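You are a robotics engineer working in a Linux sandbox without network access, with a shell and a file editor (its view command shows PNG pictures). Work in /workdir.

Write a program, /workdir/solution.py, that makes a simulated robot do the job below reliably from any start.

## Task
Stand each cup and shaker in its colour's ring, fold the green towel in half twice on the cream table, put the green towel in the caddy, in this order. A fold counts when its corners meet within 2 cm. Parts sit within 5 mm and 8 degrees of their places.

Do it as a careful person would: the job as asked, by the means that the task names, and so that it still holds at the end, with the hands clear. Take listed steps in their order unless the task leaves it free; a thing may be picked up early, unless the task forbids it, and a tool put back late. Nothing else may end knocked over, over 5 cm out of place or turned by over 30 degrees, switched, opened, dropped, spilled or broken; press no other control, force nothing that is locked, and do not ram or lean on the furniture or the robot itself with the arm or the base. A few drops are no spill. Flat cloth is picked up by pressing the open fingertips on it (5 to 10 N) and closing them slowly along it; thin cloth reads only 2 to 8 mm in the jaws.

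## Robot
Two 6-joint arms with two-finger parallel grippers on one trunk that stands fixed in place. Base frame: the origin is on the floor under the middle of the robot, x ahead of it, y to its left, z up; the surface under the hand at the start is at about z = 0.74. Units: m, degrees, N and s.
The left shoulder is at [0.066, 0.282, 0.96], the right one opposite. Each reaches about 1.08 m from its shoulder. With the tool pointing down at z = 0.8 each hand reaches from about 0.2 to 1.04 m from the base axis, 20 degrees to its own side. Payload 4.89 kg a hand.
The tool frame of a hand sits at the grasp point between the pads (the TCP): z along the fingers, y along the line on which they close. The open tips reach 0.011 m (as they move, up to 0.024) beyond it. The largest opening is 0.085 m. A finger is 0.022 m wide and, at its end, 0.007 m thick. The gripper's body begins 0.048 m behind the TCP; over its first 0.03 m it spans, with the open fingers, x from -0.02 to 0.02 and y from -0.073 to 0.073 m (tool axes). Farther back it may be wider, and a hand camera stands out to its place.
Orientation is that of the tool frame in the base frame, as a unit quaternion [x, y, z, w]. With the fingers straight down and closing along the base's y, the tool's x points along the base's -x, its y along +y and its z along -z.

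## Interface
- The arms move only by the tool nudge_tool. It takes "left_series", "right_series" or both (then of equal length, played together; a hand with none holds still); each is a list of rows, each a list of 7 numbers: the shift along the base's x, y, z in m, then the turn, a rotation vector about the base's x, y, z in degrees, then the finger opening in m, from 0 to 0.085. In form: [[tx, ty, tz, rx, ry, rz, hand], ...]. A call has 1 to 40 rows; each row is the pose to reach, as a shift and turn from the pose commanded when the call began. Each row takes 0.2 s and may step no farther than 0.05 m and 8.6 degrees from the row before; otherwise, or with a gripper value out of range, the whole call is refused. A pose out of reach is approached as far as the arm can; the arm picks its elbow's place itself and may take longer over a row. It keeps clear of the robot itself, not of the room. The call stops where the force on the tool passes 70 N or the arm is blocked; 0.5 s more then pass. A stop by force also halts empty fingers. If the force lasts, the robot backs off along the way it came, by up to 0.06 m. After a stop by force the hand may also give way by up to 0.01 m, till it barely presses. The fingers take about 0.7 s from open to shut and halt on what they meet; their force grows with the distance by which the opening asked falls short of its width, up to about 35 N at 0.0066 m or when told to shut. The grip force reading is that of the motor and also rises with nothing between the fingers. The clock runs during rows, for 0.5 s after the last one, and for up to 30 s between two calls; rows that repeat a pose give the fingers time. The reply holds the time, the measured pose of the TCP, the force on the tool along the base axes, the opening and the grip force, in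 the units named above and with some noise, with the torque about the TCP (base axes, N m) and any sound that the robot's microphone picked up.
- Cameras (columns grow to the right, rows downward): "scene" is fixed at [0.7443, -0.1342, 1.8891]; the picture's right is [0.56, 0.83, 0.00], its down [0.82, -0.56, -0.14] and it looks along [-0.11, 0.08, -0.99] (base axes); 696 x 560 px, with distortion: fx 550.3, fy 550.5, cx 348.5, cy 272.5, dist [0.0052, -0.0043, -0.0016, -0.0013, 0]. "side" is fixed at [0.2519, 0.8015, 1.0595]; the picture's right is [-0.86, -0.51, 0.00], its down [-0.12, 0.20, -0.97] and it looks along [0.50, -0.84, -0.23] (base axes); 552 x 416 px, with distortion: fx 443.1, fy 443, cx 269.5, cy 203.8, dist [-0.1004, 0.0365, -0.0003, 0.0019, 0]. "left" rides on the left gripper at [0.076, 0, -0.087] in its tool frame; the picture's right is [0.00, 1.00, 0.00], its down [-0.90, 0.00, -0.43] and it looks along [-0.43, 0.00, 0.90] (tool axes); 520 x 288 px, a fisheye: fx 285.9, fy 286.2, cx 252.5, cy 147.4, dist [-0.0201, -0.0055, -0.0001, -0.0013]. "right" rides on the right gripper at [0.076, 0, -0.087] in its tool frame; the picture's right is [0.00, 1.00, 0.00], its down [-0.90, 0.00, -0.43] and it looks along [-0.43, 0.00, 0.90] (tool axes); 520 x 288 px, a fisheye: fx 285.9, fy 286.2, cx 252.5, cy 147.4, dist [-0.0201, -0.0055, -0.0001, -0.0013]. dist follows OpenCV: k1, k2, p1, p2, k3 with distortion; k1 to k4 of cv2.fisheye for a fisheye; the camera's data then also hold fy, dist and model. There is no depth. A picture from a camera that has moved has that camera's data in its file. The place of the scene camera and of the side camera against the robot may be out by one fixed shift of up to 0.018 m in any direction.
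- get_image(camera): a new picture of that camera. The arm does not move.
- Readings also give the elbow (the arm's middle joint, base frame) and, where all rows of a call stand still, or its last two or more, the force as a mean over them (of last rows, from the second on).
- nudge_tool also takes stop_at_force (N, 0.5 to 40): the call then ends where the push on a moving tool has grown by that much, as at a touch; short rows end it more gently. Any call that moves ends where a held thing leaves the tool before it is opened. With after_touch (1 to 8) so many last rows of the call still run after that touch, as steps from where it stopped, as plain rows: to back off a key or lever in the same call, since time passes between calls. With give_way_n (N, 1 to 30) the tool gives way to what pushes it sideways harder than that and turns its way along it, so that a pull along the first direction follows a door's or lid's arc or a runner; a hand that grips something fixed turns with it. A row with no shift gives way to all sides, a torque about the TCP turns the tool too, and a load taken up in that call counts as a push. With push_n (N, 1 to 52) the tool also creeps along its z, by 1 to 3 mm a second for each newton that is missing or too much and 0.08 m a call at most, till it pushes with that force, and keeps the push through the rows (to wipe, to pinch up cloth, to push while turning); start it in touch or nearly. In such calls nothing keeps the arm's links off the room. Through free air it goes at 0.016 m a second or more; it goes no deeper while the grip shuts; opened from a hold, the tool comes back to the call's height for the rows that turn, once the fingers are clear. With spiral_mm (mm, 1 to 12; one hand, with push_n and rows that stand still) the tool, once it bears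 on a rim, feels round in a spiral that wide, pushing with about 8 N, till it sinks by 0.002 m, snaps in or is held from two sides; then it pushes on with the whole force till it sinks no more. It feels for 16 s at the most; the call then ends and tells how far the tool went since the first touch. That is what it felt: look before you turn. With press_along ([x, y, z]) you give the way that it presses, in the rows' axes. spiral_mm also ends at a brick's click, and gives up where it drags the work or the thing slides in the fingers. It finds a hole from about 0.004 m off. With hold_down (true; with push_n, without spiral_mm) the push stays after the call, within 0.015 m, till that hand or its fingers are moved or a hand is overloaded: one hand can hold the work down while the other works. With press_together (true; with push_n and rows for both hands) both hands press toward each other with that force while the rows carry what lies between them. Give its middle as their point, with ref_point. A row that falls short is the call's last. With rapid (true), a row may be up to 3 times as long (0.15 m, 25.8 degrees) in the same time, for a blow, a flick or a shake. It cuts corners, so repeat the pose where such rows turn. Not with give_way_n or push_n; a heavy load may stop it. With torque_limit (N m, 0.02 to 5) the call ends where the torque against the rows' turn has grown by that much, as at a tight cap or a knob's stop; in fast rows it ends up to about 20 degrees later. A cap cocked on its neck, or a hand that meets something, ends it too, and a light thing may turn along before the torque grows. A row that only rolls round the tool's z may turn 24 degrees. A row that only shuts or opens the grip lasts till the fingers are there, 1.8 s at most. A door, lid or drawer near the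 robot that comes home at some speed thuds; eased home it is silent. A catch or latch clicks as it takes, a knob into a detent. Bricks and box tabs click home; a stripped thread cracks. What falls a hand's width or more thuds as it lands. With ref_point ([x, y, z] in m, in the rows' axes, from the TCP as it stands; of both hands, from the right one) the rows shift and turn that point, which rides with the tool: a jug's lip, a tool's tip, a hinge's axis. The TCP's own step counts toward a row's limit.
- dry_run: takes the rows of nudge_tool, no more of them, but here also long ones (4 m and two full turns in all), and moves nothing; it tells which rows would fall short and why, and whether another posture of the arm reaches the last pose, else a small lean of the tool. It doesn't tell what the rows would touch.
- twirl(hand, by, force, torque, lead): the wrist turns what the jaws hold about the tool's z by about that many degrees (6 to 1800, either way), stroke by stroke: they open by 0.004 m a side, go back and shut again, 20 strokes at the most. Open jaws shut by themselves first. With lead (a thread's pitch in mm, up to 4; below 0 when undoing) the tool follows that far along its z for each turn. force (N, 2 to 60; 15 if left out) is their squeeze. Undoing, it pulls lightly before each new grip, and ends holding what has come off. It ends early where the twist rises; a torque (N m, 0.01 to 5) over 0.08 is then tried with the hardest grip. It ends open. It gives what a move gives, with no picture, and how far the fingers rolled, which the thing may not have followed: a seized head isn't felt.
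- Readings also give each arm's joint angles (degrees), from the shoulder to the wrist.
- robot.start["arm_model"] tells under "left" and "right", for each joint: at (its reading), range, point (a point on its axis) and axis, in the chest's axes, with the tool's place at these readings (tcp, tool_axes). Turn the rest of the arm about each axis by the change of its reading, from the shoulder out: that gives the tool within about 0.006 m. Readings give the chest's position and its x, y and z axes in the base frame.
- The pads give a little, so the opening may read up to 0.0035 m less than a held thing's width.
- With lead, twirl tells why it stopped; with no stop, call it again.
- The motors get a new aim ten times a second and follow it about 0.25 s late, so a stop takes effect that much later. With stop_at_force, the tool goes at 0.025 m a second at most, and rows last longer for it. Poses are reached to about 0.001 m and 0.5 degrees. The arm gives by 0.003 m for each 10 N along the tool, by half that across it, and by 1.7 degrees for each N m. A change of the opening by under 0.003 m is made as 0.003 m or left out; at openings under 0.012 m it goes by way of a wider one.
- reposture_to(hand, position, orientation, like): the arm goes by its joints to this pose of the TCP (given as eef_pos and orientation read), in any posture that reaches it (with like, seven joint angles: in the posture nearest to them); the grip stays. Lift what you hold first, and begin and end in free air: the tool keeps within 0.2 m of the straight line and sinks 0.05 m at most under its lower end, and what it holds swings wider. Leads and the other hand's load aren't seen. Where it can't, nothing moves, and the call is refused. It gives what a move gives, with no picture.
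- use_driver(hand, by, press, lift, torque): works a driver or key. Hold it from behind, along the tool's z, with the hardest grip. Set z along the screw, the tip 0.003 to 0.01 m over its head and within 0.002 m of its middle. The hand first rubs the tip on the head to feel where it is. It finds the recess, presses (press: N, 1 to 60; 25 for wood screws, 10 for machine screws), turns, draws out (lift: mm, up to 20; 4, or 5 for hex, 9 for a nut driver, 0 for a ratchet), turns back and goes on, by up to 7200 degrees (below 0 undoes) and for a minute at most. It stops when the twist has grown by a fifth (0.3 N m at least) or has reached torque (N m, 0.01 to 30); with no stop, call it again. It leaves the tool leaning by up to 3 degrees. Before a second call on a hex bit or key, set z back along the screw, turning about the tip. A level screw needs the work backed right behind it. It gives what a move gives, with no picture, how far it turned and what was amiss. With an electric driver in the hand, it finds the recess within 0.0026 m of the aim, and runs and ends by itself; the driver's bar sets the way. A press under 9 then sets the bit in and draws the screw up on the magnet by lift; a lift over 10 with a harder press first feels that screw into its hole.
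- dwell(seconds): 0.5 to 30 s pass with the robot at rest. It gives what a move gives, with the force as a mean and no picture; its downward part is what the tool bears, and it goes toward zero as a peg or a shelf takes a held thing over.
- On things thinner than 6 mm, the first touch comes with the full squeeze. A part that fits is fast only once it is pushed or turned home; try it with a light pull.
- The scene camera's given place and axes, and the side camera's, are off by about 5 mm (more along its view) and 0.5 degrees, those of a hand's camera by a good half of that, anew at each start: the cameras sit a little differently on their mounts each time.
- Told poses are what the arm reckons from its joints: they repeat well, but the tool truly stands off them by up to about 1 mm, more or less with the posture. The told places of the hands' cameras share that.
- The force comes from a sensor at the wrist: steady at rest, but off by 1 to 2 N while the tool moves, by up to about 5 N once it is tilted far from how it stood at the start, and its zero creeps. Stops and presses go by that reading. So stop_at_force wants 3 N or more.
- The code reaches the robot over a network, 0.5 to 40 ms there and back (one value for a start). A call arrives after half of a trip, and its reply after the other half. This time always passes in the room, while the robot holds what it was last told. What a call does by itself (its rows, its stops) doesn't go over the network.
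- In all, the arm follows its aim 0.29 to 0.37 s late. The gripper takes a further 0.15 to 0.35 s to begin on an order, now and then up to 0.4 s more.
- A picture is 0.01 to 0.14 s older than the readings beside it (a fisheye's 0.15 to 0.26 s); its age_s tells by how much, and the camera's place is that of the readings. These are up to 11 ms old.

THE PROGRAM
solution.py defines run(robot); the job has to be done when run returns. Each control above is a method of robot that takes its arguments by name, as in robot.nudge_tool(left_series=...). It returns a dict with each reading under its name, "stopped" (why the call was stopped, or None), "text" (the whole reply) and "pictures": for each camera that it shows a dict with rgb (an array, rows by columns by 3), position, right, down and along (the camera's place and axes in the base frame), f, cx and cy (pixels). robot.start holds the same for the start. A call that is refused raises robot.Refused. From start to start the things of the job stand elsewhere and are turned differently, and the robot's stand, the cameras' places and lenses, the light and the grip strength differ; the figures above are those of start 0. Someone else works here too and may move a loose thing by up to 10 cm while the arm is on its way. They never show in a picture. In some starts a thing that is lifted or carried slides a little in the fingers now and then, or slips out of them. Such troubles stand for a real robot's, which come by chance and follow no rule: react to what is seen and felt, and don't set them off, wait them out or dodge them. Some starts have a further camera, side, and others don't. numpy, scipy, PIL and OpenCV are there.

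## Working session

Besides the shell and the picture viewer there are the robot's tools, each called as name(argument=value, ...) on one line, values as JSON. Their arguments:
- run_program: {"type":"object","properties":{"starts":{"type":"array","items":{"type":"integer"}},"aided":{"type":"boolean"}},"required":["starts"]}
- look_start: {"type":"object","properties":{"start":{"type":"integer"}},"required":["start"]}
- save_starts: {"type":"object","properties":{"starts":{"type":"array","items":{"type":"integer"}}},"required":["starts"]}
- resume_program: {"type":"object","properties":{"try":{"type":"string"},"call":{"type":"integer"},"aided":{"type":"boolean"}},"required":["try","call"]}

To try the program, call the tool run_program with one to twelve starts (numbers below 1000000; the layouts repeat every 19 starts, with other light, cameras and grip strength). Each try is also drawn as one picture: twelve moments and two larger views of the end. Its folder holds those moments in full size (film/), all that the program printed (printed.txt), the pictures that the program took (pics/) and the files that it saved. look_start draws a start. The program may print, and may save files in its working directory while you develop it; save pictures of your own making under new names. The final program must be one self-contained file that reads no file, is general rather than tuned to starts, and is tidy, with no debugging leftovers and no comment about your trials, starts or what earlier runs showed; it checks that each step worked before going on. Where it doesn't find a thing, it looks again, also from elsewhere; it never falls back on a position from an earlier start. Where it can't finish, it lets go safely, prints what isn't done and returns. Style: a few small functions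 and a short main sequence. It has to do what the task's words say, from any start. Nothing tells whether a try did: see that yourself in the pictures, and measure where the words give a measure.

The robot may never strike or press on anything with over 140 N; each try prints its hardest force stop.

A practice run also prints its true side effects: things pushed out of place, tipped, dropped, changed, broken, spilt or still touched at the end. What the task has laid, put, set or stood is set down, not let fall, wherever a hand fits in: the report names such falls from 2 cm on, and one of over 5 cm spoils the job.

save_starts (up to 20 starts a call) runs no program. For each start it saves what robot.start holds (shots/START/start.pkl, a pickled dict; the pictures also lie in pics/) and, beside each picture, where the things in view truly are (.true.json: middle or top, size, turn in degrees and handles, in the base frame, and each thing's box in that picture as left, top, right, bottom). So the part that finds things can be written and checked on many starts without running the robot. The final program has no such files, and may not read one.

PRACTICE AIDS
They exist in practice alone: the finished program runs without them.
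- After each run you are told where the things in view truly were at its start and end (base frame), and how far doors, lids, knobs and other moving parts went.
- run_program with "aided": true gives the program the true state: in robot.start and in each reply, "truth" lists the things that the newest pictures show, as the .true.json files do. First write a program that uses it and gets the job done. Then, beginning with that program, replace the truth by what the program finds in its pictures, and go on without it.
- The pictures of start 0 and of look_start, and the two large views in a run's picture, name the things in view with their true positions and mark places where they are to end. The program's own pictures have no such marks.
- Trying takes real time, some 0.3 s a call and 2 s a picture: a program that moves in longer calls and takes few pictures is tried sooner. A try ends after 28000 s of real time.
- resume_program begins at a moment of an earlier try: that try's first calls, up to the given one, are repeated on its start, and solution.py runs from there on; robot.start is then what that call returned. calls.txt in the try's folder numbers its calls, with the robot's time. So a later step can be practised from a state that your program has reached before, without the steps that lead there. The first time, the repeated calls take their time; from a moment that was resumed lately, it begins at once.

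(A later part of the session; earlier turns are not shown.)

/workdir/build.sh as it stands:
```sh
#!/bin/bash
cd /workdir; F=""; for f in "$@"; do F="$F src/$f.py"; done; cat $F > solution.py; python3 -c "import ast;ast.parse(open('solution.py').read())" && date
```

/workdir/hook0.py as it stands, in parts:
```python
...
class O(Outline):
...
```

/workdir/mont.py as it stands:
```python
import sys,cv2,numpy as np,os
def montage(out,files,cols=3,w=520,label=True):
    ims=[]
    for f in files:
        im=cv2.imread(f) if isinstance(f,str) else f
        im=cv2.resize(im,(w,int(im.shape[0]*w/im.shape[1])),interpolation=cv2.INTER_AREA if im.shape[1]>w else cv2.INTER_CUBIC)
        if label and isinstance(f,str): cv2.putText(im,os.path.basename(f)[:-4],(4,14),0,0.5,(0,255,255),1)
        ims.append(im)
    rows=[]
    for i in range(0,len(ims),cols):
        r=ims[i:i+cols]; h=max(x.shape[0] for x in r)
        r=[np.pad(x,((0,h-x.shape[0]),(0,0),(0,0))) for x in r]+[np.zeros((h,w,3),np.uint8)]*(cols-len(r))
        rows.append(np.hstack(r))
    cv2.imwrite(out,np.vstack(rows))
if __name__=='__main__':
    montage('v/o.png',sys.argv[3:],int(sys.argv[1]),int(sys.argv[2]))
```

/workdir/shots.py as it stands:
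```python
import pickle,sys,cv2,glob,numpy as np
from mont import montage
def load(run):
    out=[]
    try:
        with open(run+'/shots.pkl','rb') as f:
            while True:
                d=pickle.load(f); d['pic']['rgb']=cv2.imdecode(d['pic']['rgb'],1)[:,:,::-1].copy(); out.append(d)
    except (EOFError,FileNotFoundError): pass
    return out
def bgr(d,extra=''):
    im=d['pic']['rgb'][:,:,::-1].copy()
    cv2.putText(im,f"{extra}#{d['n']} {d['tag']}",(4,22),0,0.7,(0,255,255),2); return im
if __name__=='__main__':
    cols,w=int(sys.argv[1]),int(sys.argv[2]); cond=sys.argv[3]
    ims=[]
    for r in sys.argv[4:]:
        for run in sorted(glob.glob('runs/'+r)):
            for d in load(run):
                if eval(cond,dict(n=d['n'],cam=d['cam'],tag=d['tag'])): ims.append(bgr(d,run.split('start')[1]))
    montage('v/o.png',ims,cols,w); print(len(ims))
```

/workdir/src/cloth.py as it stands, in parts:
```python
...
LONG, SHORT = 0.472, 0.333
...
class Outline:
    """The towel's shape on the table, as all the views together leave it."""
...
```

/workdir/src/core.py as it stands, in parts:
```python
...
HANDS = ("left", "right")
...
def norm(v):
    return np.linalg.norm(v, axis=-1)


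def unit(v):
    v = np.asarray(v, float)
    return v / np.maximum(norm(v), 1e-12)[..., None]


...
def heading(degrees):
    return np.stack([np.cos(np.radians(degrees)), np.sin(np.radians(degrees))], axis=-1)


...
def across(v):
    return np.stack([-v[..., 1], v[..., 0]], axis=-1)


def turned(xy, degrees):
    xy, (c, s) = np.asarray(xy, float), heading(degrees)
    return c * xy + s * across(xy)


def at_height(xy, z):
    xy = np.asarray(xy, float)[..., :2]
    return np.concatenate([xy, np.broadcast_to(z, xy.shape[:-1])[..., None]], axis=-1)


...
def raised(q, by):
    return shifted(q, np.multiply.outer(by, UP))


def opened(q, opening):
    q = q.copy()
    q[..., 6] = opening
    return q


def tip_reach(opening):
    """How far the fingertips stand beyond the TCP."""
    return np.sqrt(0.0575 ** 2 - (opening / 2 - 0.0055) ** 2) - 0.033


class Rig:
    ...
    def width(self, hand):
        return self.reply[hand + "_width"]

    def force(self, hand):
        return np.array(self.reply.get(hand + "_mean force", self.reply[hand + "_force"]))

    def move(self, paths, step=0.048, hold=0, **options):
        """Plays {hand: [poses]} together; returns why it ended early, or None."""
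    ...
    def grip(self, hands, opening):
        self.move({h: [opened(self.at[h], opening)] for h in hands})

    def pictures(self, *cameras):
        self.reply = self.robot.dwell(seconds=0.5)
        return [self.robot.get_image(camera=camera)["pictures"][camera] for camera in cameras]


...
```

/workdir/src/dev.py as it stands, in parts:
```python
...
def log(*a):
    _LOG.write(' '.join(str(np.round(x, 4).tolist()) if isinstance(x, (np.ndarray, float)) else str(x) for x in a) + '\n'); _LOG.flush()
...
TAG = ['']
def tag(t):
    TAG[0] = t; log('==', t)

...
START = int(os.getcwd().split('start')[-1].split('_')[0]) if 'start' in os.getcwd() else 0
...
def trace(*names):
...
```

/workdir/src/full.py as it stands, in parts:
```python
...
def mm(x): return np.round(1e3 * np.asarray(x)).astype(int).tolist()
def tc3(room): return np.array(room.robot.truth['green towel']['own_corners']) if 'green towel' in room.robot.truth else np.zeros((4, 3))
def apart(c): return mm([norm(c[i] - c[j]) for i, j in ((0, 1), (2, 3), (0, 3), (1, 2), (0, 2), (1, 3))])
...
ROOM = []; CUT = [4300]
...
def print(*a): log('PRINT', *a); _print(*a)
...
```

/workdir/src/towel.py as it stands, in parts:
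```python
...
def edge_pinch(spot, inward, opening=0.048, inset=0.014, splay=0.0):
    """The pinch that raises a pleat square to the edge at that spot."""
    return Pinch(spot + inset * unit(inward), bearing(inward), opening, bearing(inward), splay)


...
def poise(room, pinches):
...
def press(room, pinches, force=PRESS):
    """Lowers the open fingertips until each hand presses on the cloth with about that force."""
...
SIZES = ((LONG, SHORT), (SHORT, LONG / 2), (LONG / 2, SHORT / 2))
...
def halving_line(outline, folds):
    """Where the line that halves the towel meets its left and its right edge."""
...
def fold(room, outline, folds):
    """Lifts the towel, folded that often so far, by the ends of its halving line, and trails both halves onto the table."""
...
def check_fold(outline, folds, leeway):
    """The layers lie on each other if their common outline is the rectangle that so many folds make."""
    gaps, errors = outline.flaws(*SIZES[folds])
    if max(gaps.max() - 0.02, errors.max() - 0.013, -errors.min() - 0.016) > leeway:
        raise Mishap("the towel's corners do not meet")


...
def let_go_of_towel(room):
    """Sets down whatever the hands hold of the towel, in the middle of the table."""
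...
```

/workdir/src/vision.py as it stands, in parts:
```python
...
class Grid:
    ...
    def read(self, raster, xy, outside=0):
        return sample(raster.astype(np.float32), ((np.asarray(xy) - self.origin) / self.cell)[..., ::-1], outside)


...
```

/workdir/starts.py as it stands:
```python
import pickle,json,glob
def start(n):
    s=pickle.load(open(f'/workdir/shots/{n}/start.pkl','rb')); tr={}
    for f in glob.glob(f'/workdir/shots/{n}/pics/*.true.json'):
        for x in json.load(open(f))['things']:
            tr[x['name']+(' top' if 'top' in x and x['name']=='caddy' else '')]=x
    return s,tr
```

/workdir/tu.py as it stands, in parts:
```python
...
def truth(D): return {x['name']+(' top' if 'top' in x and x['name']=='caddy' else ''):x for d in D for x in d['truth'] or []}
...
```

```bash
cd /workdir && grep -l '^RES 1 ' runs/*/log.txt | sed 's/_start.*//' | uniq -c; grep -h '^RES 1 ' runs/*/log.txt | sed 's/, / /g' | sort -k3,5 | cut -c1-190; grep -h '^RES stage 1' runs/*/log.txt | sed 's/, / /g'; grep -h '^RES tent 1' runs/*/log.txt | sed 's/, / /g' | cut -c1-200
```

```text
      9 runs/026
RES 1 0.044 10 ol M [0.07 -0.007] F [np.float64(10.0) np.float64(9.2)] [np.float64(9.6) np.float64(8.4)] [12 12] ideal 15 drawn [[17 17] [17 16]] [[16 16]] left [[1 2] [1 2]] [[1 1]]
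RES 1 0.044 10 pn M [-0.152 0.101] F [np.float64(10.4) np.float64(9.1)] [np.float64(10.8) np.float64(10.7)] [14 14] ideal 15 drawn [[17 18] [16 17]] [[16 13]] left [[3 3] [1 2]] [[1 0]]
RES 1 0.044 10 pn M [-0.199 0.099] F [np.float64(9.8) np.float64(8.2)] [np.float64(10.9) np.float64(10.9)] [14 14] ideal 15 drawn [[13 13] [13 14]] [[15 14]] left [[-1 -1] [-1 1]] [[4 1]]
RES 1 0.056 10 ol M [-0.064 0.113] F [np.float64(9.7) np.float64(8.8)] [np.float64(9.1) np.float64(9.3)] [13 13] ideal 21 drawn [[21 20] [21 19]] [[21 19]] left [[-1 -1] [-1 0]] [[0 0]]
RES 1 0.056 10 pn M [-0.141 0.066] F [np.float64(10.2) np.float64(10.8)] [np.float64(11.0) np.float64(11.7)] [15 14] ideal 21 drawn [[23 23] [21 22]] [[30 24]] left [[3 3] [2 1]] [[7 6]]
RES 1 0.056 10 pn M [0.014 0.092] F [np.float64(9.9) np.float64(9.6)] [np.float64(11.4) np.float64(10.9)] [14 14] ideal 21 drawn [[18 21] [21 21]] [[21 22]] left [[0 5] [3 5]] [[0 5]]
RES 1 0.056 10 pn M [0.109 0.1] F [np.float64(8.5) np.float64(8.0)] [np.float64(11.0) np.float64(11.3)] [14 14] ideal 21 drawn [[18 21] [18 20]] [[23 20]] left [[1 -1] [0 -1]] [[-1 0]]
RES 1 0.056 5 ol M [-0.004 0.032] F [np.float64(4.5) np.float64(4.4)] [np.float64(5.7) np.float64(5.2)] [13 13] ideal 21 drawn [[21 21] [21 20]] [[18 17]] left [[2 4] [2 4]] [[2 4]]
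RES 1 0.056 5 ol M [0.054 0.044] F [np.float64(4.0) np.float64(4.3)] [np.float64(3.6) np.float64(4.9)] [14 12] ideal 21 drawn [[21 23] [19 18]] [[20 15]] left [[3 7] [1 3]] [[3 -1]]
RES 1 0.056 5 ol M [0.087 0.032] F [np.float64(4.7) np.float64(4.7)] [np.float64(4.7) np.float64(5.5)] [14 14] ideal 21 drawn [[19 19] [18 18]] [[21 20]] left [[5 3] [3 1]] [[3 6]]
RES 1 0.056 5 pn M [-0.073 0.04] F [np.float64(4.4) np.float64(5.0)] [np.float64(7.6) np.float64(6.8)] [13 13] ideal 21 drawn [[15 15] [15 15]] [[21 19]] left [[0 1] [-1 1]] [[5 1]]
RES 1 0.056 5 pn M [-0.17 0.106] F [np.float64(4.8) np.float64(3.6)] [np.float64(6.8) np.float64(6.8)] [14 14] ideal 21 drawn [[16 16] [24 21]] [[16 18]] left [[1 -1] [7 4]] [[0 1]]
RES 1 0.056 5 pn M [0.054 0.092] F [np.float64(4.6) np.float64(4.5)] [np.float64(5.8) np.float64(5.6)] [14 12] ideal 21 drawn [[16 19] [13 18]] [[22 17]] left [[2 1] [-2 1]] [[1 2]]
RES 1 0.068 10 ol M [-0.208 0.2] F [np.float64(9.9) np.float64(9.5)] [np.float64(12.1) np.float64(9.5)] [16 22] ideal 27 drawn [[25 31] [25 21]] [[25 26]] left [[1 7] [1 -1]] [[-2 -2]]
RES 1 0.068 10 pn M [-0.092 0.149] F [np.float64(9.7) np.float64(7.9)] [np.float64(13.5) np.float64(13.8)] [36 45] ideal 27 drawn [[14 15] [14 15]] [[16 14]] left [[-1 0] [0 1]] [[5 4]]
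RES 1 0.068 5 pn M [-0.091 -0.02] F [np.float64(4.5) np.float64(3.1)] [np.float64(6.4) np.float64(6.5)] [13 14] ideal 27 drawn [[27 29] [27 28]] [[32 27]] left [[9 11] [9 11]] [[11 9]]
RES 1 0.068 5 pn M [-0.107 -0.014] F [np.float64(5.0) np.float64(4.7)] [np.float64(7.4) np.float64(7.2)] [14 14] ideal 27 drawn [[28 28] [28 27]] [[27 26]] left [[11 10] [11 9]] [[10 11]]
RES 1 0.068 5 pn M [0.098 -0.043] F [np.float64(4.7) np.float64(3.2)] [np.float64(6.6) np.float64(6.2)] [13 11] ideal 27 drawn [[28 28] [28 28]] [[29 28]] left [[12 11] [12 12]] [[11 11]]
RES stage 1 0 ideal 17 drawn [[16 17] [16 17]] [[18 16]] off [-1 1] w [25 25]
RES stage 1 1 ideal 28 drawn [[16 30] [18 19]] [[28 13]] off [-4 8] w [4 4]
RES stage 1 0 ideal 17 drawn [[17 18] [17 17]] [[17 16]] off [0 1] w [24 25]
RES stage 1 1 ideal 28 drawn [[17 21] [17 21]] [[10 22]] off [-2 -6] w [11 12]
RES stage 1 0 ideal 17 drawn [[17 16] [17 14]] [[10 16]] off [1 -3] w [26 24]
RES stage 1 1 ideal 28 drawn [[24 16] [29 20]] [[14 30]] off [4 -8] w [4 4]
RES stage 1 0 ideal 17 drawn [[17 16] [17 17]] [[18 16]] off [0 1] w [26 25]
RES stage 1 1 ideal 28 drawn [[20 20] [19 20]] [[16 27]] off [0 -5] w [4 3]
RES stage 1 0 ideal 17 drawn [[16 16] [16 16]] [[14 15]] off [0 0] w [25 26]
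RES stage 1 1 ideal 28 drawn [[22 17] [25 16]] [[17 16]] off [4 1] w [13 4]
RES stage 1 0 ideal 17 drawn [[17 16] [18 16]] [[16 16]] off [1 0] w [24 23]
RES stage 1 1 ideal 28 drawn [[21 17] [19 17]] [[14 29]] off [2 -7] w [5 4]
RES stage 1 0 ideal 17 drawn [[14 17] [14 17]] [[16 16]] off [-1 0] w [24 24]
RES stage 1 1 ideal 28 drawn [[14 19] [13 18]] [[30 28]] off [-2 1] w [12 4]
RES stage 1 0 ideal 17 drawn [[16 18] [16 17]] [[16 16]] off [-1 0] w [24 24]
RES stage 1 1 ideal 28 drawn [[26 26] [25 26]] [[22 14]] off [0 4] w [4 12]
RES stage 1 0 ideal 17 drawn [[17 18] [17 17]] [[18 16]] off [0 1] w [24 26]
RES stage 1 1 ideal 28 drawn [[21 21] [21 21]] [[22 21]] off [0 0] w [5 6]
RES tent 1 True w [3 4] drawn [[38 41] [37 36]] true was [[-164 -167 170 172]] now [[-128 -131 129 131]] drawn [[36 36 40 41]]
RES tent 1 True w [2 4] drawn [[29 29] [31 32]] true was [[-164 -170 167 170]] now [[-130 -141 142 133]] drawn [[34 28 25 37]]
RES tent 1 False w [2 2] drawn [[20 34] [47 30]] true was [[-174 -169 169 163]] now [[-154 -139 132 137]] drawn [[20 30 37 27]]
RES tent 1 True w [4 4] drawn [[41 37] [33 35]] true was [[169 162 -165 -168]] now [[132 125 -127 -130]] drawn [[36 38 38 38]]
RES tent 1 True w [6 5] drawn [[40 38] [35 37]] true was [[-165 -169 168 169]] now [[-125 -130 131 130]] drawn [[40 39 37 39]]
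RES tent 1 True w [5 5] drawn [[39 46] [35 36]] true was [[172 160 -168 -150]] now [[124 107 -127 -112]] drawn [[48 53 41 37]]
RES tent 1 True w [2 3] drawn [[43 41] [39 34]] true was [[160 148 -146 -155]] now [[128 111 -106 -113]] drawn [[32 37 39 42]]
RES tent 1 True w [6 5] drawn [[36 34] [37 38]] true was [[166 164 -165 -168]] now [[129 132 -129 -133]] drawn [[37 32 36 35]]
RES tent 1 True w [6 4] drawn [[39 40] [41 40]] true was [[171 168 -162 -167]] now [[131 128 -127 -130]] drawn [[40 40 35 36]]
RES tent 1 True w [5 5] drawn [[36 37] [37 35]] true was [[-167 -168 168 163]] now [[-128 -129 131 124]] drawn [[39 39 37 40]]
RES tent 1 True w [3 4] drawn [[38 33] [31 35]] true was [[-167 -167 171 167]] now [[-129 -134 139 130]] drawn [[38 33 32 37]]
RES tent 1 True w [2 3] drawn [[35 37] [35 35]] true was [[-160 -168 168 171]] now [[-125 -134 132 133]] drawn [[35 34 36 38]]
```

```bash
cd /workdir && python3 f2b.py '02[3-8]_*' | cut -c1-175
```

```text
026_start0   ok   w0 55 low (1, 2) inset  -9.9 along   2.8 len 298 | top (0, 3) inset  15.1 along  -2.2 len 290 | span 204 [(3.5, 204), (3.5, 204)] [ 0.1 -1.7  0.2]
026_start1   MISS w0 56 low (1, 2) inset  12.6 along  -0.6 len 284 | top (0, 3) inset  14.4 along  -0.2 len 284 | span 207 [(12.1, 206), (11.2, 207)] [ 0.7 -3.   0.7]
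026_start10  ok   w0 56 low (0, 3) inset  16.1 along  -5.3 len 297 | top (1, 2) inset  12.2 along   3.6 len 299 | span 199 [(4.8, 199), (4.0, 199)] [-0.6 -0.2 -0.5]
026_start12  ok   w0 55 low (1, 2) inset  -3.8 along   6.4 len 300 | top (0, 3) inset  12.0 along  -6.8 len 288 | span 197 [(9.2, 197), (3.5, 197)] [ 0.3 -0.6 -0.5]
026_start14  ok   w0 56 low (0, 3) inset  13.8 along  -5.1 len 297 | top (1, 2) inset  10.5 along   5.1 len 292 | span 198 [(12.0, 198), (8.8, 198)] [ 0.  -0.3  0.3]
026_start16  ok   w0 56 low (1, 2) inset  13.5 along  -0.1 len 300 | top (0, 3) inset  14.3 along  -0.0 len 298 | span 208 [(5.3, 207), (4.8, 208)] [-0.2 -0.1 -0.9]
026_start5   MISS w0 56 low (1, 2) inset   7.7 along   1.1 len 295 | top (0, 3) inset  14.0 along  -2.1 len 287 | span 205 [(11.9, 205), (11.9, 205)] [-0.4 -0.3 -0.2]
026_start6   ok   w0 56 low (1, 2) inset  -7.1 along  -0.8 len 285 | top (0, 3) inset  16.2 along   0.2 len 279 | span 200 [(4.0, 200), (3.6, 200)] [-0.5 -0.1  0.3]
026_start9   ok   w0 56 low (1, 2) inset   9.6 along   0.9 len 274 | top (0, 3) inset  13.1 along   0.3 len 275 | span 205 [(4.9, 205), (4.9, 205)] [ 0.6 -0.5 -0.2]
027_start0   ok   w0 46 low (1, 2) inset   8.4 along   1.3 len 337 | top (0, 3) inset  10.1 along   3.8 len 336 | span 212 [(2.7, 212), (2.7, 212)] [0.2 0.  0.6]
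027_start15  ok   w0 46 low (0, 3) inset   6.9 along   0.3 len 337 | top (1, 2) inset   8.3 along  -1.2 len 327 | span 198 [(3.6, 198), (3.6, 199)] [ 1.3 -1.7 -0.2]
027_start17  ok   w0 51 low (1, 2) inset   9.4 along  -0.6 len 337 | top (0, 3) inset  12.6 along   1.8 len 334 | span 208 [(5.9, 208), (4.3, 209)] [ 0.9 -1.3  0.5]
027_start18  ok   w0 51 low (0, 3) inset   8.5 along   2.5 len 316 | top (1, 2) inset  -8.6 along   1.1 len 297 | span 185 [(3.2, 185), (2.4, 186)] [-0.1  0.5 -0.2]
027_start3   ok   w0 51 low (0, 3) inset   8.7 along  -1.4 len 334 | top (1, 2) inset   9.4 along  -0.7 len 329 | span 200 [(6.5, 200), (6.0, 200)] [ 0.4  0.2 -0.9]
027_start4   ok   w0 52 low (0, 3) inset   7.5 along   2.0 len 337 | top (1, 2) inset   9.6 along   2.6 len 330 | span 202 [(6.7, 202), (6.4, 203)] [-0.5 -0.6  0.1]
027_start5   ok   w0 47 low (1, 2) inset   9.2 along  -0.0 len 336 | top (0, 3) inset  11.3 along  -2.2 len 330 | span 213 [(5.4, 213), (5.1, 213)] [-0.3 -0.7 -0.9]
027_start6   MISS w0 46 low (1, 2) inset   1.1 along   1.6 len 338 | top (0, 3) inset  11.0 along  -0.2 len 334 | span 206 [(2.9, 205), (2.9, 206)] [-1.1 -1.3  0.3]
028_start57  ok   w0 52 low (0, 3) inset   1.7 along  -1.6 len 337 | top (1, 2) inset  10.9 along   1.9 len 337 | span 198 [(4.5, 199), (4.5, 199)] [ 1.5 -1.3 -1.8]
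028_start59  ok   w0 52 low (1, 2) inset  10.0 along  -0.3 len 338 | top (0, 3) inset  17.4 along   0.7 len 334 | span 203 [(5.2, 202), (4.8, 203)] [0.5 0.5 0. ]
028_start59  ok   w0 51 low (0, 3) inset   9.9 along  -1.8 len 337 | top (1, 2) inset  17.7 along   6.0 len 333 | span 190 [(8.0, 190), (4.4, 190)] [1.1 0.1 0.5]
028_start61  MISS w0 52 low (1, 2) inset  18.3 along  -4.2 len 337 | top (0, 3) inset  15.3 along  -0.8 len 336 | span 207 [(3.1, 206), (2.9, 208)] [ 1.6 -2.1 -0.8]
028_start61  MISS w0 52 low (0, 3) inset  12.2 along  -0.6 len 332 | top (1, 2) inset  17.4 along  -4.0 len 335 | span 194 [(4.8, 193), (2.4, 194)] [ 0.8 -2.4 -0.1]
028_start61  ok   w0 51 low (0, 3) inset  15.1 along   0.0 len 334 | top (1, 2) inset  18.8 along  -3.3 len 332 | span 199 [(5.3, 199), (2.4, 200)] [ 1.7 -1.7 -0.9]
028_start62  ok   w0 51 low (1, 2) inset  14.1 along   0.2 len 337 | top (0, 3) inset  12.4 along   3.4 len 335 | span 211 [(7.3, 211), (5.6, 212)] [-1.1  2.4  0.7]
028_start62  ok   w0 51 low (0, 3) inset   3.9 along  -3.1 len 333 | top (1, 2) inset  11.6 along   4.3 len 332 | span 202 [(8.3, 202), (5.0, 203)] [-0.2  1.7  0.8]
028_start64  ok   w0 51 low (1, 2) inset   8.3 along  -1.0 len 337 | top (0, 3) inset  14.0 along  -5.3 len 334 | span 205 [(3.3, 204), (2.7, 204)] [ 0.3 -0.4 -1.1]
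028_start64  MISS w0 52 low (1, 2) inset   9.9 along   1.0 len 334 | top (0, 3) inset  13.8 along  -2.8 len 328 | span 202 [(5.1, 201), (2.4, 201)] [ 0.6 -1.8 -0.4]
028_start65  MISS w0 51 low (0, 3) inset   3.4 along  -3.0 len 334 | top (1, 2) inset  16.5 along  -0.5 len 338 | span 194 [(2.3, 194), (2.3, 194)] [ 3.1 -0.2  2.2]
028_start65  MISS w0 52 low (1, 2) inset   4.0 along   2.3 len 335 | top (0, 3) inset  16.4 along  -7.0 len 328 | span 199 [(2.3, 199), (2.3, 200)] [ 3.1 -1.1  2.2]
028_start67  ok   w0 52 low (1, 2) inset  12.7 along  -0.3 len 337 | top (0, 3) inset  10.2 along   1.4 len 332 | span 212 [(2.9, 212), (2.6, 213)] [-2.8  1.8  3.1]
028_start69  MISS w0 51 low (1, 2) inset  16.0 along  -1.6 len 337 | top (0, 3) inset  15.7 along   1.6 len 335 | span 202 [(2.3, 201), (2.3, 201)] [-1.5 -1.7  3.9]
028_start69  ok   w0 52 low (1, 2) inset  18.8 along  -2.6 len 334 | top (0, 3) inset  15.2 along   7.0 len 329 | span 203 [(6.5, 203), (2.9, 203)] [-1.3 -2.1  3.5]
028_start70  ok   w0 52 low (0, 3) inset   6.3 along   0.6 len 336 | top (1, 2) inset  17.3 along  -1.2 len 335 | span 191 [(3.9, 191), (3.6, 191)] [ 1.7 -2.9  1.2]
028_start75  MISS w0 52 low (0, 3) inset   7.8 along   8.3 len 321 | top (1, 2) inset  16.2 along   1.4 len 330 | span 201 [(2.3, 200), (2.3, 201)] [-0.2 -1.5 -0.3]
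```

```bash
cd /workdir && python3 - <<'EOF'
from shots import *
ims=[]
for run in sorted(glob.glob('runs/026_*')):
    D=[d for d in load(run) if d['cam']=='left' and ('stage' in d['tag'] or 'shut' in d['tag'])]
    L=open(run+'/log.txt').read()
    if 'RES stage 1 1' not in L: continue
    D=[d for d in D if 'stage' in d['tag']][2:4]
    for d in D:
        im=d['pic']['rgb'][120:288,150:360,::-1].copy(); im=cv2.resize(im,None,fx=2,fy=2,interpolation=cv2.INTER_CUBIC); cv2.putText(im,run[9:]+' '+d['tag'],(4,20),0,0.6,(0,0,255),2); ims.append(im)
montage('v/o.png',ims,4,420); print(len(ims))
EOF
```

```text
18
```

View /workdir/v/o.png

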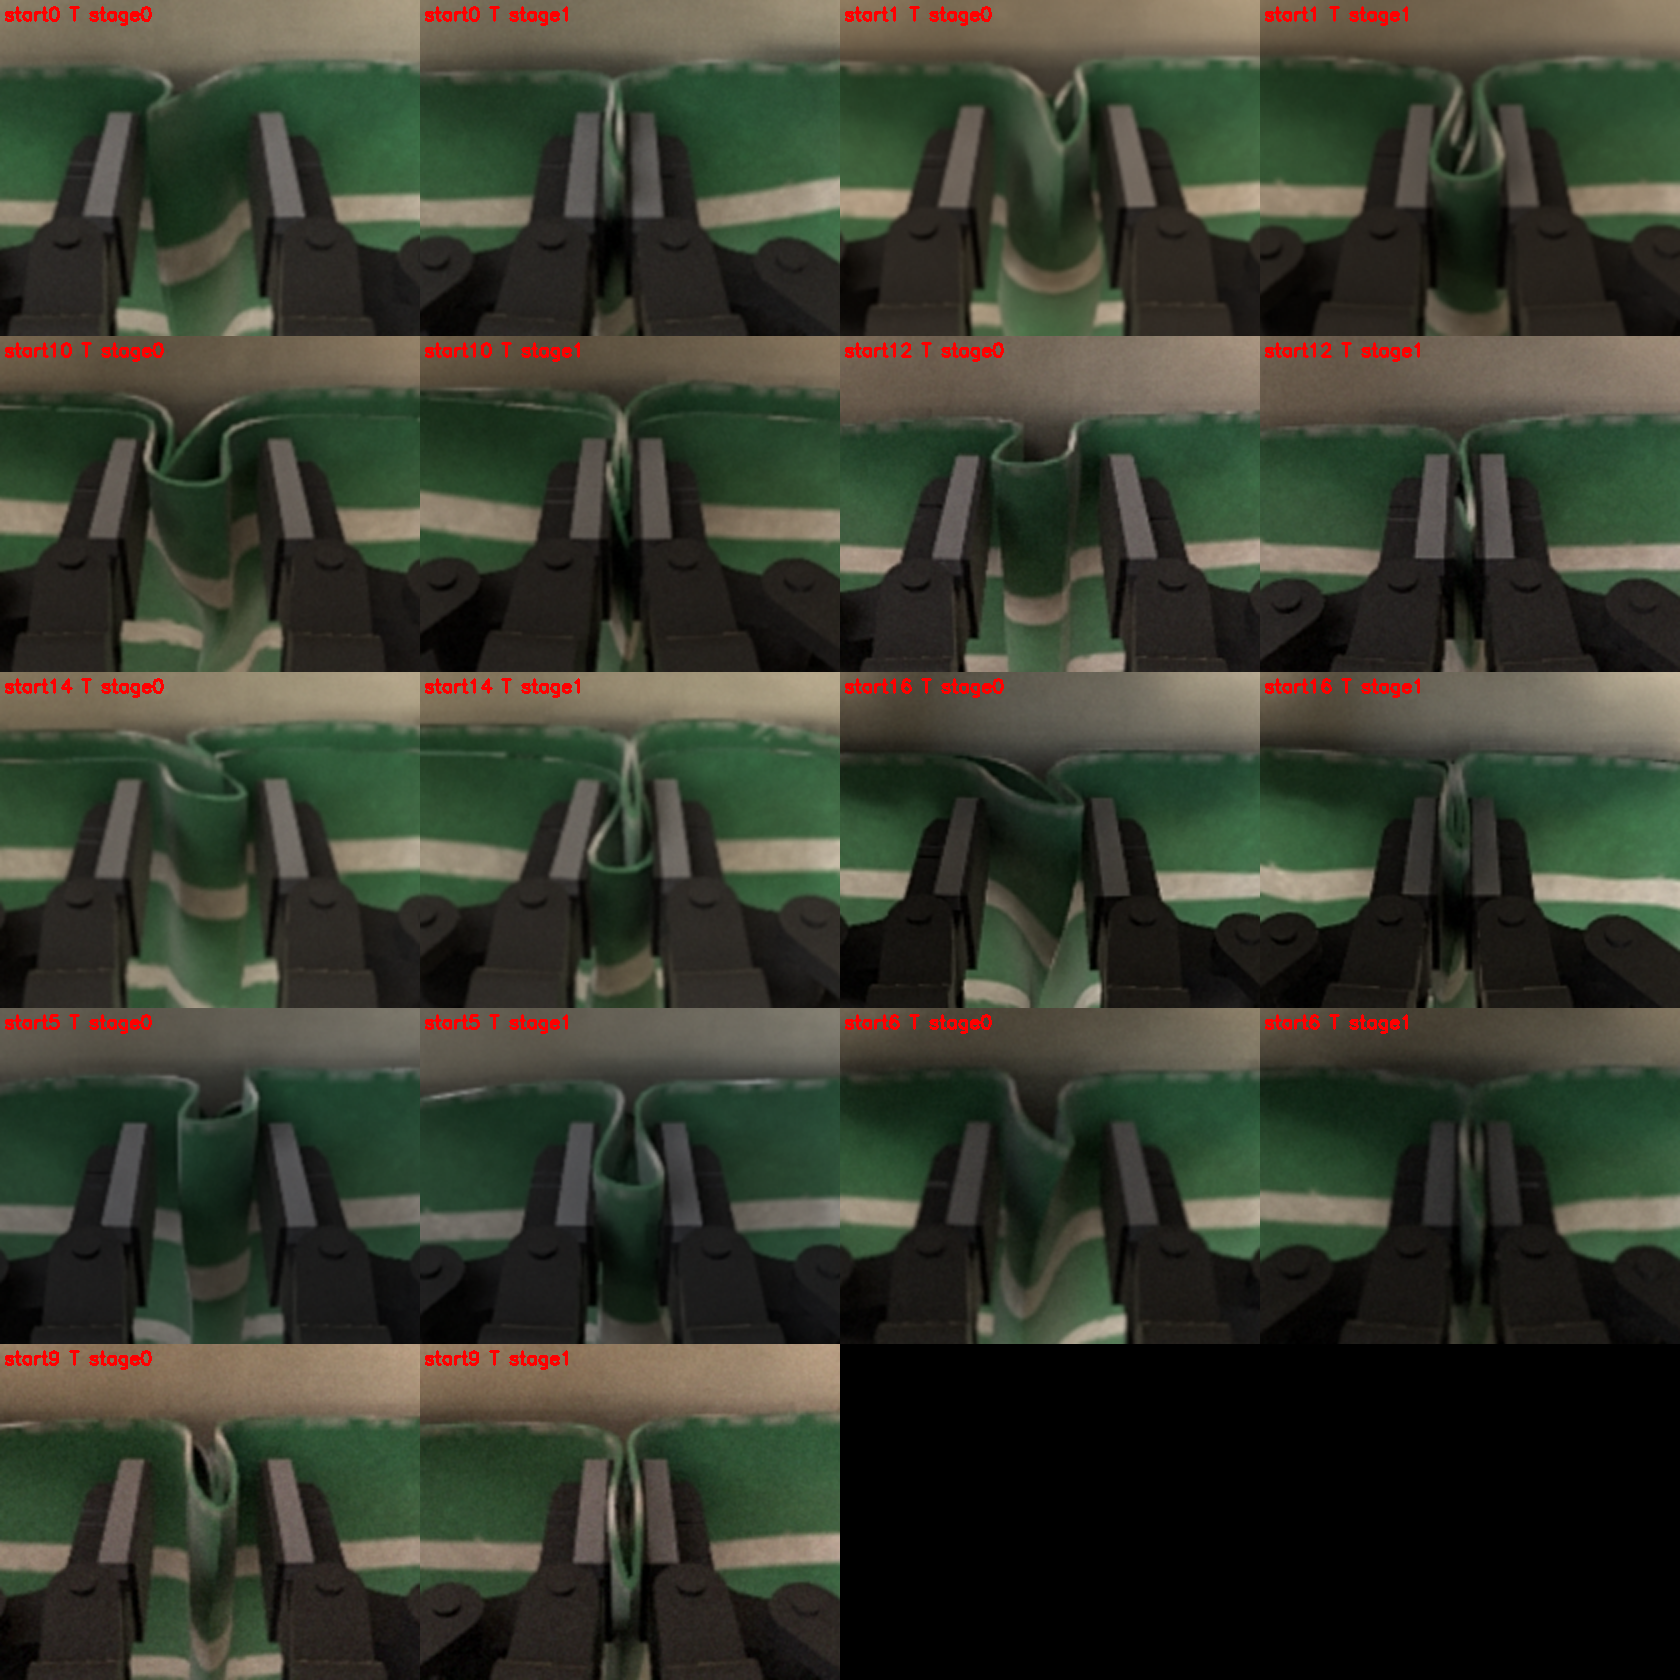

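```bash
cd /workdir && cat > f2c.py <<'EOF'
import sys,re,glob,numpy as np,ast
rows=[]
for g in sys.argv[1:]:
  for run in sorted(glob.glob('runs/'+g)):
    L=open(run+'/log.txt').read().split('\n')
    for i,l in enumerate(L):
        if not l.startswith('NOTE hang'): continue
        h=np.array(ast.literal_eval(l[10:]))
        if h[:,2].mean()<-225 and abs(h[:,1]).mean()>140: continue
        j=i
        while j>0:
            w=re.findall(r'\| (l|r) \[([^\]]*)\] F\[([^\]]*)\] w([\d.]+)',L[j])
            if len(w)==2 and float(w[0][3])>0.03: break
            j-=1
        F0=eval(w[0][2])[2]; z0=eval(w[0][1])[2]
        ws=[]
        for m in L[j+1:i]:
            w=re.findall(r'\| (l|r) \[([^\]]*)\] F\[([^\]]*)\] w([\d.]+)',m)
            if len(w)==2: ws.append((round(float(w[0][3])*1e3,1),round(float(w[1][3])*1e3,1),eval(w[0][2]),eval(w[0][1])[2]))
        k=j
        while not (' pic ' in L[k] and '[[' in L[k]): k-=1
        c=np.array(ast.literal_eval(re.search(r'\[\[.*\]\]',L[k]).group(0)))
        if np.linalg.norm(c[0]-c[1])>0.06: continue
        miss=(h[:,1]<70).sum()>=2
        rows.append((miss,ws[1][0],run[5:].ljust(12),'MISS' if miss else 'ok  ','L',[a[0] for a in ws],'R',[ws[0][1],ws[-1][1]],'F',F0,ws[0][2],'z %.4f'%z0,'t',re.findall(r't=([\d.]+)',L[j])[0],'%.1f'%(float(re.findall(r't=([\d.]+)',L[j+1])[0])-float(re.findall(r't=([\d.]+)',L[j])[0]))))
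for r in sorted(rows,key=lambda r:r[:2]): print(*r[2:])
EOF
python3 f2c.py '02[7-9]_*'
```

```text
027_start18  ok   L [3.2, 2.4, 2.4, 2.4, 2.4, 2.4] R [3.5, 3.2] F 6.3 (-0.5, -0.3, 3.6) z 0.7623 t 275.4 7.7
028_start61  ok   L [5.3, 2.4, 2.4, 2.4, 2.4] R [3.6, 3.6] F 4.9 (0.6, 0.3, 5.3) z 0.7635 t 1252.0 7.3
027_start0   ok   L [2.7, 2.7, 2.7, 2.7, 2.7, 2.7] R [3.5, 3.5] F 5.6 (0.9, -0.7, 4.8) z 0.7648 t 201.6 8.0
028_start67  ok   L [2.9, 2.9, 2.9, 2.6, 2.6] R [2.6, 1.9] F 7.4 (0.8, -1.2, 6.8) z 0.7630 t 827.3 3.1
028_start69  ok   L [6.5, 2.9, 2.9, 2.9, 2.9] R [4.3, 4.3] F 5.6 (-0.7, -0.8, 7.9) z 0.7631 t 1101.7 7.3
028_start64  ok   L [3.3, 3.3, 3.3, 2.7, 2.7] R [3.9, 3.6] F 7.8 (0.1, 0.4, 7.5) z 0.7633 t 719.0 3.2
029_start111 ok   L [3.5, 3.5, 3.5, 3.1, 3.1] R [4.3, 4.3] F 5.9 (-0.3, 0.4, 6.2) z 0.7631 t 385.9 7.4
027_start15  ok   L [3.6, 3.6, 3.6, 3.6, 3.6, 3.6] R [4.0, 3.6] F 7.8 (1.2, -0.3, 7.0) z 0.7640 t 231.1 7.4
029_start91  ok   L [3.6, 3.6, 3.6, 3.6, 3.6] R [4.0, 4.0] F 6.5 (1.3, -0.1, 6.0) z 0.7630 t 233.8 4.1
028_start70  ok   L [3.9, 3.9, 3.9, 3.6, 3.6] R [5.6, 4.8] F 6.3 (0.2, -1.4, 5.9) z 0.7642 t 1155.6 8.1
029_start101 ok   L [4.3, 4.3, 4.3, 4.1, 4.1] R [4.1, 3.6] F 7.0 (1.3, 0.3, 6.4) z 0.7632 t 374.9 3.4
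028_start57  ok   L [4.5, 4.5, 4.5, 4.5, 4.5] R [1.9, 1.9] F 6.8 (1.0, 1.0, 5.0) z 0.7630 t 770.4 4.4
029_start81  ok   L [4.5, 4.5, 4.5, 3.9, 3.9] R [5.1, 5.1] F 5.4 (0.3, 0.2, 5.3) z 0.7630 t 236.9 7.4
028_start59  ok   L [5.2, 5.2, 5.2, 4.8, 4.8] R [4.0, 4.0] F 6.3 (1.2, -0.4, 6.8) z 0.7632 t 664.6 7.5
028_start59  ok   L [8.0, 5.2, 4.4, 4.4, 4.4] R [5.2, 4.8] F 5.0 (-0.7, -0.4, 9.3) z 0.7632 t 1243.5 7.6
027_start5   ok   L [5.4, 5.4, 5.4, 5.4, 5.1, 5.1] R [5.1, 4.8] F 7.6 (-1.3, 0.4, 7.3) z 0.7644 t 317.0 3.9
028_start62  ok   L [8.3, 5.6, 5.6, 5.0, 5.0] R [6.9, 4.3] F 6.8 (0.5, -1.1, 10.1) z 0.7630 t 1272.7 7.5
027_start17  ok   L [5.9, 5.9, 5.9, 5.9, 4.3, 4.3] R [5.1, 5.1] F 6.7 (1.1, 0.9, 6.9) z 0.7634 t 224.3 7.2
028_start62  ok   L [7.3, 5.9, 5.9, 5.6, 5.6] R [5.3, 3.6] F 5.0 (2.4, -0.9, 3.9) z 0.7630 t 777.7 7.7
029_start104 ok   L [6.0, 6.0, 6.0, 4.7, 4.7] R [4.7, 4.5] F 5.8 (-0.6, -1.1, 7.5) z 0.7635 t 319.0 7.5
029_start93  ok   L [6.0, 6.0, 6.0, 4.4, 4.4] R [5.6, 5.2] F 5.4 (0.2, 0.0, 4.2) z 0.7632 t 263.2 7.4
027_start3   ok   L [6.5, 6.5, 6.5, 6.5, 6.0, 6.0] R [5.3, 5.3] F 5.4 (1.4, 0.0, 4.3) z 0.7635 t 226.1 7.1
029_start76  ok   L [6.5, 6.5, 6.5, 4.7, 4.7] R [5.3, 4.7] F 5.4 (0.5, -0.8, 4.9) z 0.7633 t 214.4 7.9
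027_start4   ok   L [6.7, 6.7, 6.4, 6.4, 6.4, 6.4] R [4.5, 4.5] F 7.0 (1.1, 0.7, 5.7) z 0.7629 t 257.5 7.4
029_start90  ok   L [6.7, 6.7, 6.7, 6.0, 6.0] R [4.5, 4.5] F 5.6 (0.9, -0.9, 6.5) z 0.7634 t 428.2 7.5
028_start65  MISS L [2.3, 2.3, 2.3, 2.3, 2.3] R [2.3, 2.3] F 5.6 (0.1, -0.5, 4.7) z 0.7637 t 770.7 2.9
028_start65  MISS L [2.3, 2.3, 2.3, 2.3, 2.3] R [2.7, 2.3] F 7.2 (-1.1, -0.3, 6.7) z 0.7633 t 1040.5 3.4
028_start69  MISS L [2.3, 2.3, 2.3, 2.3, 2.3] R [3.2, 3.2] F 5.5 (1.1, 0.0, 6.0) z 0.7632 t 867.8 3.4
028_start75  MISS L [2.3, 2.3, 2.3, 2.3, 2.3] R [5.6, 5.3] F 7.1 (2.0, -0.7, 5.9) z 0.7630 t 1065.0 7.9
028_start61  MISS L [4.8, 2.4, 2.4, 2.4, 2.4] R [5.3, 4.8] F 7.0 (-1.0, -0.7, 6.7) z 0.7635 t 982.1 7.2
028_start64  MISS L [5.1, 2.4, 2.4, 2.4, 2.4] R [3.6, 3.6] F 5.8 (1.4, -1.6, 7.7) z 0.7633 t 1378.4 7.4
029_start96  MISS L [2.6, 2.6, 2.6, 2.6, 2.6] R [3.5, 1.9] F 5.4 (-0.9, 0.9, 4.3) z 0.7634 t 296.2 7.6
027_start6   MISS L [2.9, 2.9, 2.9, 2.9, 2.9, 2.9] R [4.0, 4.0] F 7.5 (-0.4, -1.2, 6.1) z 0.7640 t 217.5 8.0
028_start61  MISS L [3.1, 2.9, 2.9, 2.9, 2.9] R [4.1, 3.1] F 7.1 (-0.2, 1.0, 6.6) z 0.7635 t 679.9 7.5
029_start78  MISS L [3.0, 3.0, 3.0, 3.0, 3.0] R [5.2, 4.8] F 7.3 (0.4, 1.9, 7.1) z 0.7628 t 223.0 11.9
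029_start96  MISS L [3.8, 3.2, 3.2, 3.2, 3.2] R [3.8, 3.8] F 6.7 (0.2, 0.1, 6.7) z 0.7632 t 570.5 8.2
```

```bash
cd /workdir && cat > src/exp16.py <<'EOF'

CUT[0] = 2100
RNG = np.random.default_rng(START + 900)
def pick(*a): return a[RNG.integers(len(a))]
_length = Outline.edge_length
def edge_length(s, way):
    r = _length(s, way); log('NOTE edge', way, TAG[0].split('/')[-1], mm(r), 'far', mm(_length(s, 0)), 'area %.2f' % (s.area / LONG / SHORT), 'true', apart(tc3(ROOM[0])), 'z', mm(tc3(ROOM[0])[:, 2] - 0.741)); return r
Outline.edge_length = edge_length
trace('unroll')
LAYERS = []
_turn2 = turn_abreast
def turn_abreast(room, goal):
    _turn2(room, goal)
    if TAG[0].endswith('/fold'):
        c = tc3(room); LAYERS[:] = sorted(([0, 3], [1, 2]), key=lambda e: -c[e, :2].mean(0) @ heading(315))
def rows(room, widths, hands=HANDS):
    rises = tip_reach((widths[1:] + widths[:-1]) / 2) - tip_reach(widths[0])
    room.move({h: [opened(raised(room.at[h], z), w) for z, w in zip(rises, widths[1:])] for h in hands})
def trial(room, k, site, W):
    inset, (w, phase), force, steps = pick(0.003, 0.009), pick((0.051, 0), (0.04, 0), (0.046, 0.0098), (0.06, 0)), pick(5.0, 10.5), pick(4, 10)
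    c0 = tc3(room)[:, :2]; n = heading(315); low, top = [sorted(e, key=lambda i: c0[i] @ across(n)) for e in LAYERS]
    u = unit(c0[top[1]] - c0[top[0]]); n = -across(u); edge = c0[top].mean(0) + (site + phase) * u
    P = dict(left=edge_pinch(edge, n, w, inset), right=edge_pinch(edge + W * n, -n, w, 0.013))
    if k == 0: poise(room, P)
    press(room, P, force); M = [np.round(np.array(room.reply[h + '_moment'])[:2] @ heading(P[h].yaw), 3).item() for h in HANDS]; F = round(room.force('left')[2], 1)
    t = room.reply['t']; rows(room, np.append(np.linspace(w, 0.013, steps + 1), 0)); t = room.reply['t'] - t
    def drawn():
        c = tc3(room)[:, :2]; return [mm((c[e] - c0[e]) @ u * (1, -1)) for e in (top, low)]
    w0 = room.width('left'); F2 = round(room.force('left')[2], 1); z = room.at['left'][2]
    room.move({h: [raised(room.at[h], 0.015)] for h in HANDS}, step=0.02); w1 = room.width('left'); room.pictures('scene', 'left'); d1 = drawn()
    room.move({h: [raised(room.at[h], 0.02)] for h in HANDS}, step=0.02); w2 = [room.width(h) for h in HANDS]; room.pictures('scene', 'left'); d2 = drawn()
    room.move({h: [raised(room.at[h], z - room.at[h][2])] for h in HANDS}, step=0.012, stop_at_force=10)
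    rows(room, np.array([0.004, 0.02, 0.035, 0.05, 0.062, 0.072, 0.08]))
    room.move({h: [raised(room.at[h], 0.03)] for h in HANDS}); room.pictures('scene')
    stagger = (c0[top].mean(0) - c0[low].mean(0)) @ -n
    log('RES', dict(k=k, site=mm(site), inset=mm(inset), w=mm(w), force=force, steps=steps, stagger=mm(stagger), along=mm((c0[low].mean(0) - c0[top].mean(0)) @ u), length=mm([norm(c0[e[0]] - c0[e[1]]) for e in (top, low)]),
                    M=M, F=[float(F), float(F2)], t=round(t, 1), widths=[round(1e3 * x, 1) for x in (w0, w1, *w2)], d1=d1, d2=d2, left=drawn()))
def put_towel_away(room):
    tag('T')
    for attempt in range(3):
        try:
            outline = fold(room, lay_out(room), 0); check_fold(outline, 1, 0.005); break
        except Mishap as e: print('Trying again:', e); let_go_of_towel(room)
    tag('T trials'); c = tc3(room)[:, :2]; W = norm(halving_line(outline, 1)['right'] - c[LAYERS[1]].mean(0))
    for k, site in enumerate((0, 2, -2, 4, -4, 0, 2, -2, 4, -4, 0, 0)):
        trial(room, k, site * 0.0196, W)
    room.grip(HANDS, 0.08)
EOF
./build.sh core vision pieces caddy move plan room handle cloth towel main dev full only exp16; cat > hooks5.py <<'EOF'
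exec(open('/workdir/hook0.py').read())
def lay_out(room):
    room.robot.note=lambda o:None
    room.robot.truth['green towel']=dict(own_corners=at_height(np.array([0.55,0.0])+turned(np.array([(-0.118,0.166),(-0.119,0.166),(-0.119,-0.166),(-0.118,-0.166)]),315),0.741).tolist())
    return O(np.array([0.6,0.0]),(LONG-0.054,SHORT),0,room.table)
def look_at_towel(room,xy,hands=HANDS): return O(np.array([0.55,0.0]),SIZES[1],45,room.table)
EOF
timeout 200 python3 t_fake.py 1 "$(cat hooks5.py)"; grep -E '^(!!|PRINT|NOTE|RES|STATE)' /tmp/fake_start1/log.txt | cut -c1-250 | head -8; tail -22 /tmp/fake_start1/log.txt | cut -c1-170
```

```text
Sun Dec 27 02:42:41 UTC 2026
Not done: the red cup is not in its ring; the yellow cup is not in its ring; the blue cup is not in its ring; the orange cup is not in its ring; the purple shaker is not in its ring; the green shaker is not in its ring; the black shaker is not in its ring; the white shaker is not in its ring; the towel is not folded and in the caddy
NOTE hang [[76, 174, -274], [75, 174, -274], [75, -158, -274], [76, -158, -274]]
NOTE laid [[-244, 174, 0], [-245, 174, 0], [-245, -158, 0], [-244, -158, 0]] [9.0, -23.0] [28.0, -28.0]
STATE 1 T area 1.00 [1, 1, 1, 1] [0, 1, 0, 1] true [1, 1, 332, 332, 332, 332] z [0, 0, 0, 0]
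RES {'k': 0, 'site': 0, 'inset': 9, 'w': 46, 'force': 10.5, 'steps': 10, 'stagger': 1, 'along': 0, 'length': [332, 332], 'M': [0.0, 0.0], 'F': [0.0, 0.0], 't': 2.7, 'widths': [2.0, 2.0, 2.0, 2.0], 'd1': [[0, 0], [0, 0]], 'd2': [[0, 0], [0, 0]], 'left
RES {'k': 1, 'site': 39, 'inset': 3, 'w': 40, 'force': 5.0, 'steps': 10, 'stagger': 1, 'along': 0, 'length': [332, 332], 'M': [0.0, 0.0], 'F': [0.0, 0.0], 't': 2.7, 'widths': [2.0, 2.0, 2.0, 2.0], 'd1': [[0, 0], [0, 0]], 'd2': [[0, 0], [0, 0]], 'left
RES {'k': 2, 'site': -39, 'inset': 9, 'w': 46, 'force': 10.5, 'steps': 4, 'stagger': 1, 'along': 0, 'length': [332, 332], 'M': [0.0, 0.0], 'F': [0.0, 0.0], 't': 1.5, 'widths': [2.0, 2.0, 2.0, 2.0], 'd1': [[0, 0], [0, 0]], 'd2': [[0, 0], [0, 0]], 'lef
RES {'k': 3, 'site': 78, 'inset': 9, 'w': 60, 'force': 10.5, 'steps': 4, 'stagger': 1, 'along': 0, 'length': [332, 332], 'M': [0.0, 0.0], 'F': [0.0, 0.0], 't': 1.5, 'widths': [2.0, 2.0, 2.0, 2.0], 'd1': [[0, 0], [0, 0]], 'd2': [[0, 0], [0, 0]], 'left
RES {'k': 4, 'site': -78, 'inset': 3, 'w': 40, 'force': 5.0, 'steps': 4, 'stagger': 1, 'along': 0, 'length': [332, 332], 'M': [0.0, 0.0], 'F': [0.0, 0.0], 't': 1.5, 'widths': [2.0, 2.0, 2.0, 2.0], 'd1': [[0, 0], [0, 0]], 'd2': [[0, 0], [0, 0]], 'left
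#352 nudge t=249.5 real=1   | l [0.47490526 0.08895403 0.74177226] F[0.0, 0.0, 0.0] w0.0460 | r [ 0.63144438 -0.06758509  0.74177226] F[0.0, 0.0, 0.0] w0.0460
#353 nudge t=250.2 real=1   | l [0.47490526 0.08895403 0.73977226] F[0.0, 0.0, 0.0] w0.0460 | r [ 0.63144438 -0.06758509  0.73977226] F[0.0, 0.0, 0.0] w0.0460
#354 nudge t=250.9 real=1   | l [0.47490526 0.08895403 0.73777226] F[0.0, 0.0, 0.0] w0.0460 | r [ 0.63144438 -0.06758509  0.73777226] F[0.0, 0.0, 0.0] w0.0460
#355 nudge t=253.6 real=1   | l [0.47490526 0.08895403 0.74045596] F[0.0, 0.0, 0.0] w0.0020 | r [ 0.63144438 -0.06758509  0.74045596] F[0.0, 0.0, 0.0] w0.0020
#356 nudge t=254.3 real=1   | l [0.47490526 0.08895403 0.75545596] F[0.0, 0.0, 0.0] w0.0020 | r [ 0.63144438 -0.06758509  0.75545596] F[0.0, 0.0, 0.0] w0.0020
#357 dwell t=254.3 real=1 {'seconds': 0.5}  | l [0.47490526 0.08895403 0.75545596] F[0.0, 0.0, 0.0] w0.0020 | r [ 0.63144438 -0.06758509  0.75545596] F[0.0, 0.0, 0.0] w0.
#358 pic scene T trials [[0.741, 0.027, 0.741], [0.79, -0.123, 0.742], [0.714, -0.108, 0.81], [0.62, 0.071, 0.742]] 0.24
#359 pic left T trials [[0.741, 0.027, 0.741], [0.79, -0.123, 0.742], [0.714, -0.108, 0.81], [0.62, 0.071, 0.742]] 0.24
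#360 nudge t=255.0 real=1   | l [0.47490526 0.08895403 0.77545596] F[0.0, 0.0, 0.0] w0.0020 | r [ 0.63144438 -0.06758509  0.77545596] F[0.0, 0.0, 0.0] w0.0020
#361 dwell t=255.0 real=1 {'seconds': 0.5}  | l [0.47490526 0.08895403 0.77545596] F[0.0, 0.0, 0.0] w0.0020 | r [ 0.63144438 -0.06758509  0.77545596] F[0.0, 0.0, 0.0] w0.
#362 pic scene T trials [[0.741, 0.027, 0.741], [0.79, -0.123, 0.742], [0.714, -0.108, 0.81], [0.62, 0.071, 0.742]] 0.24
#363 pic left T trials [[0.741, 0.027, 0.741], [0.79, -0.123, 0.742], [0.714, -0.108, 0.81], [0.62, 0.071, 0.742]] 0.24
#364 nudge t=256.1 real=1 {'stop_at_force': 10}  | l [0.47490526 0.08895403 0.74045596] F[0.0, 0.0, 0.0] w0.0020 | r [ 0.63144438 -0.06758509  0.74045596] F[0.0, 0.0, 0.0
#365 nudge t=257.8 real=1   | l [0.47490526 0.08895403 0.73049675] F[0.0, 0.0, 0.0] w0.0800 | r [ 0.63144438 -0.06758509  0.73049675] F[0.0, 0.0, 0.0] w0.0800
#366 nudge t=258.5 real=1   | l [0.47490526 0.08895403 0.76049675] F[0.0, 0.0, 0.0] w0.0800 | r [ 0.63144438 -0.06758509  0.76049675] F[0.0, 0.0, 0.0] w0.0800
#367 dwell t=258.5 real=1 {'seconds': 0.5}  | l [0.47490526 0.08895403 0.76049675] F[0.0, 0.0, 0.0] w0.0800 | r [ 0.63144438 -0.06758509  0.76049675] F[0.0, 0.0, 0.0] w0.
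#368 pic scene T trials [[0.741, 0.027, 0.741], [0.79, -0.123, 0.742], [0.714, -0.108, 0.81], [0.62, 0.071, 0.742]] 0.24
RES {'k': 11, 'site': 0, 'inset': 3, 'w': 46, 'force': 5.0, 'steps': 10, 'stagger': 1, 'along': 0, 'length': [332, 332], 'M': [0.0, 0.0], 'F': [0.0, 0.0], 't': 2.7, 'widt
#369 nudge t=259.2 real=1   | l [0.47490526 0.08895403 0.76049675] F[0.0, 0.0, 0.0] w0.0800 | r [ 0.63144438 -0.06758509  0.76049675] F[0.0, 0.0, 0.0] w0.0800
== T trials/let_go_of_towel  
#370 nudge t=265.5 real=1   | l [0.42  0.428 1.   ] F[0.0, 0.0, 0.0] w0.0850 | r [ 0.42  -0.372  1.   ] F[0.0, 0.0, 0.0] w0.0850
PRINT Not done: the red cup is not in its ring; the yellow cup is not in its ring; the blue cup is not in its ring; the orange cup is not in its ring; the purple shaker i
```

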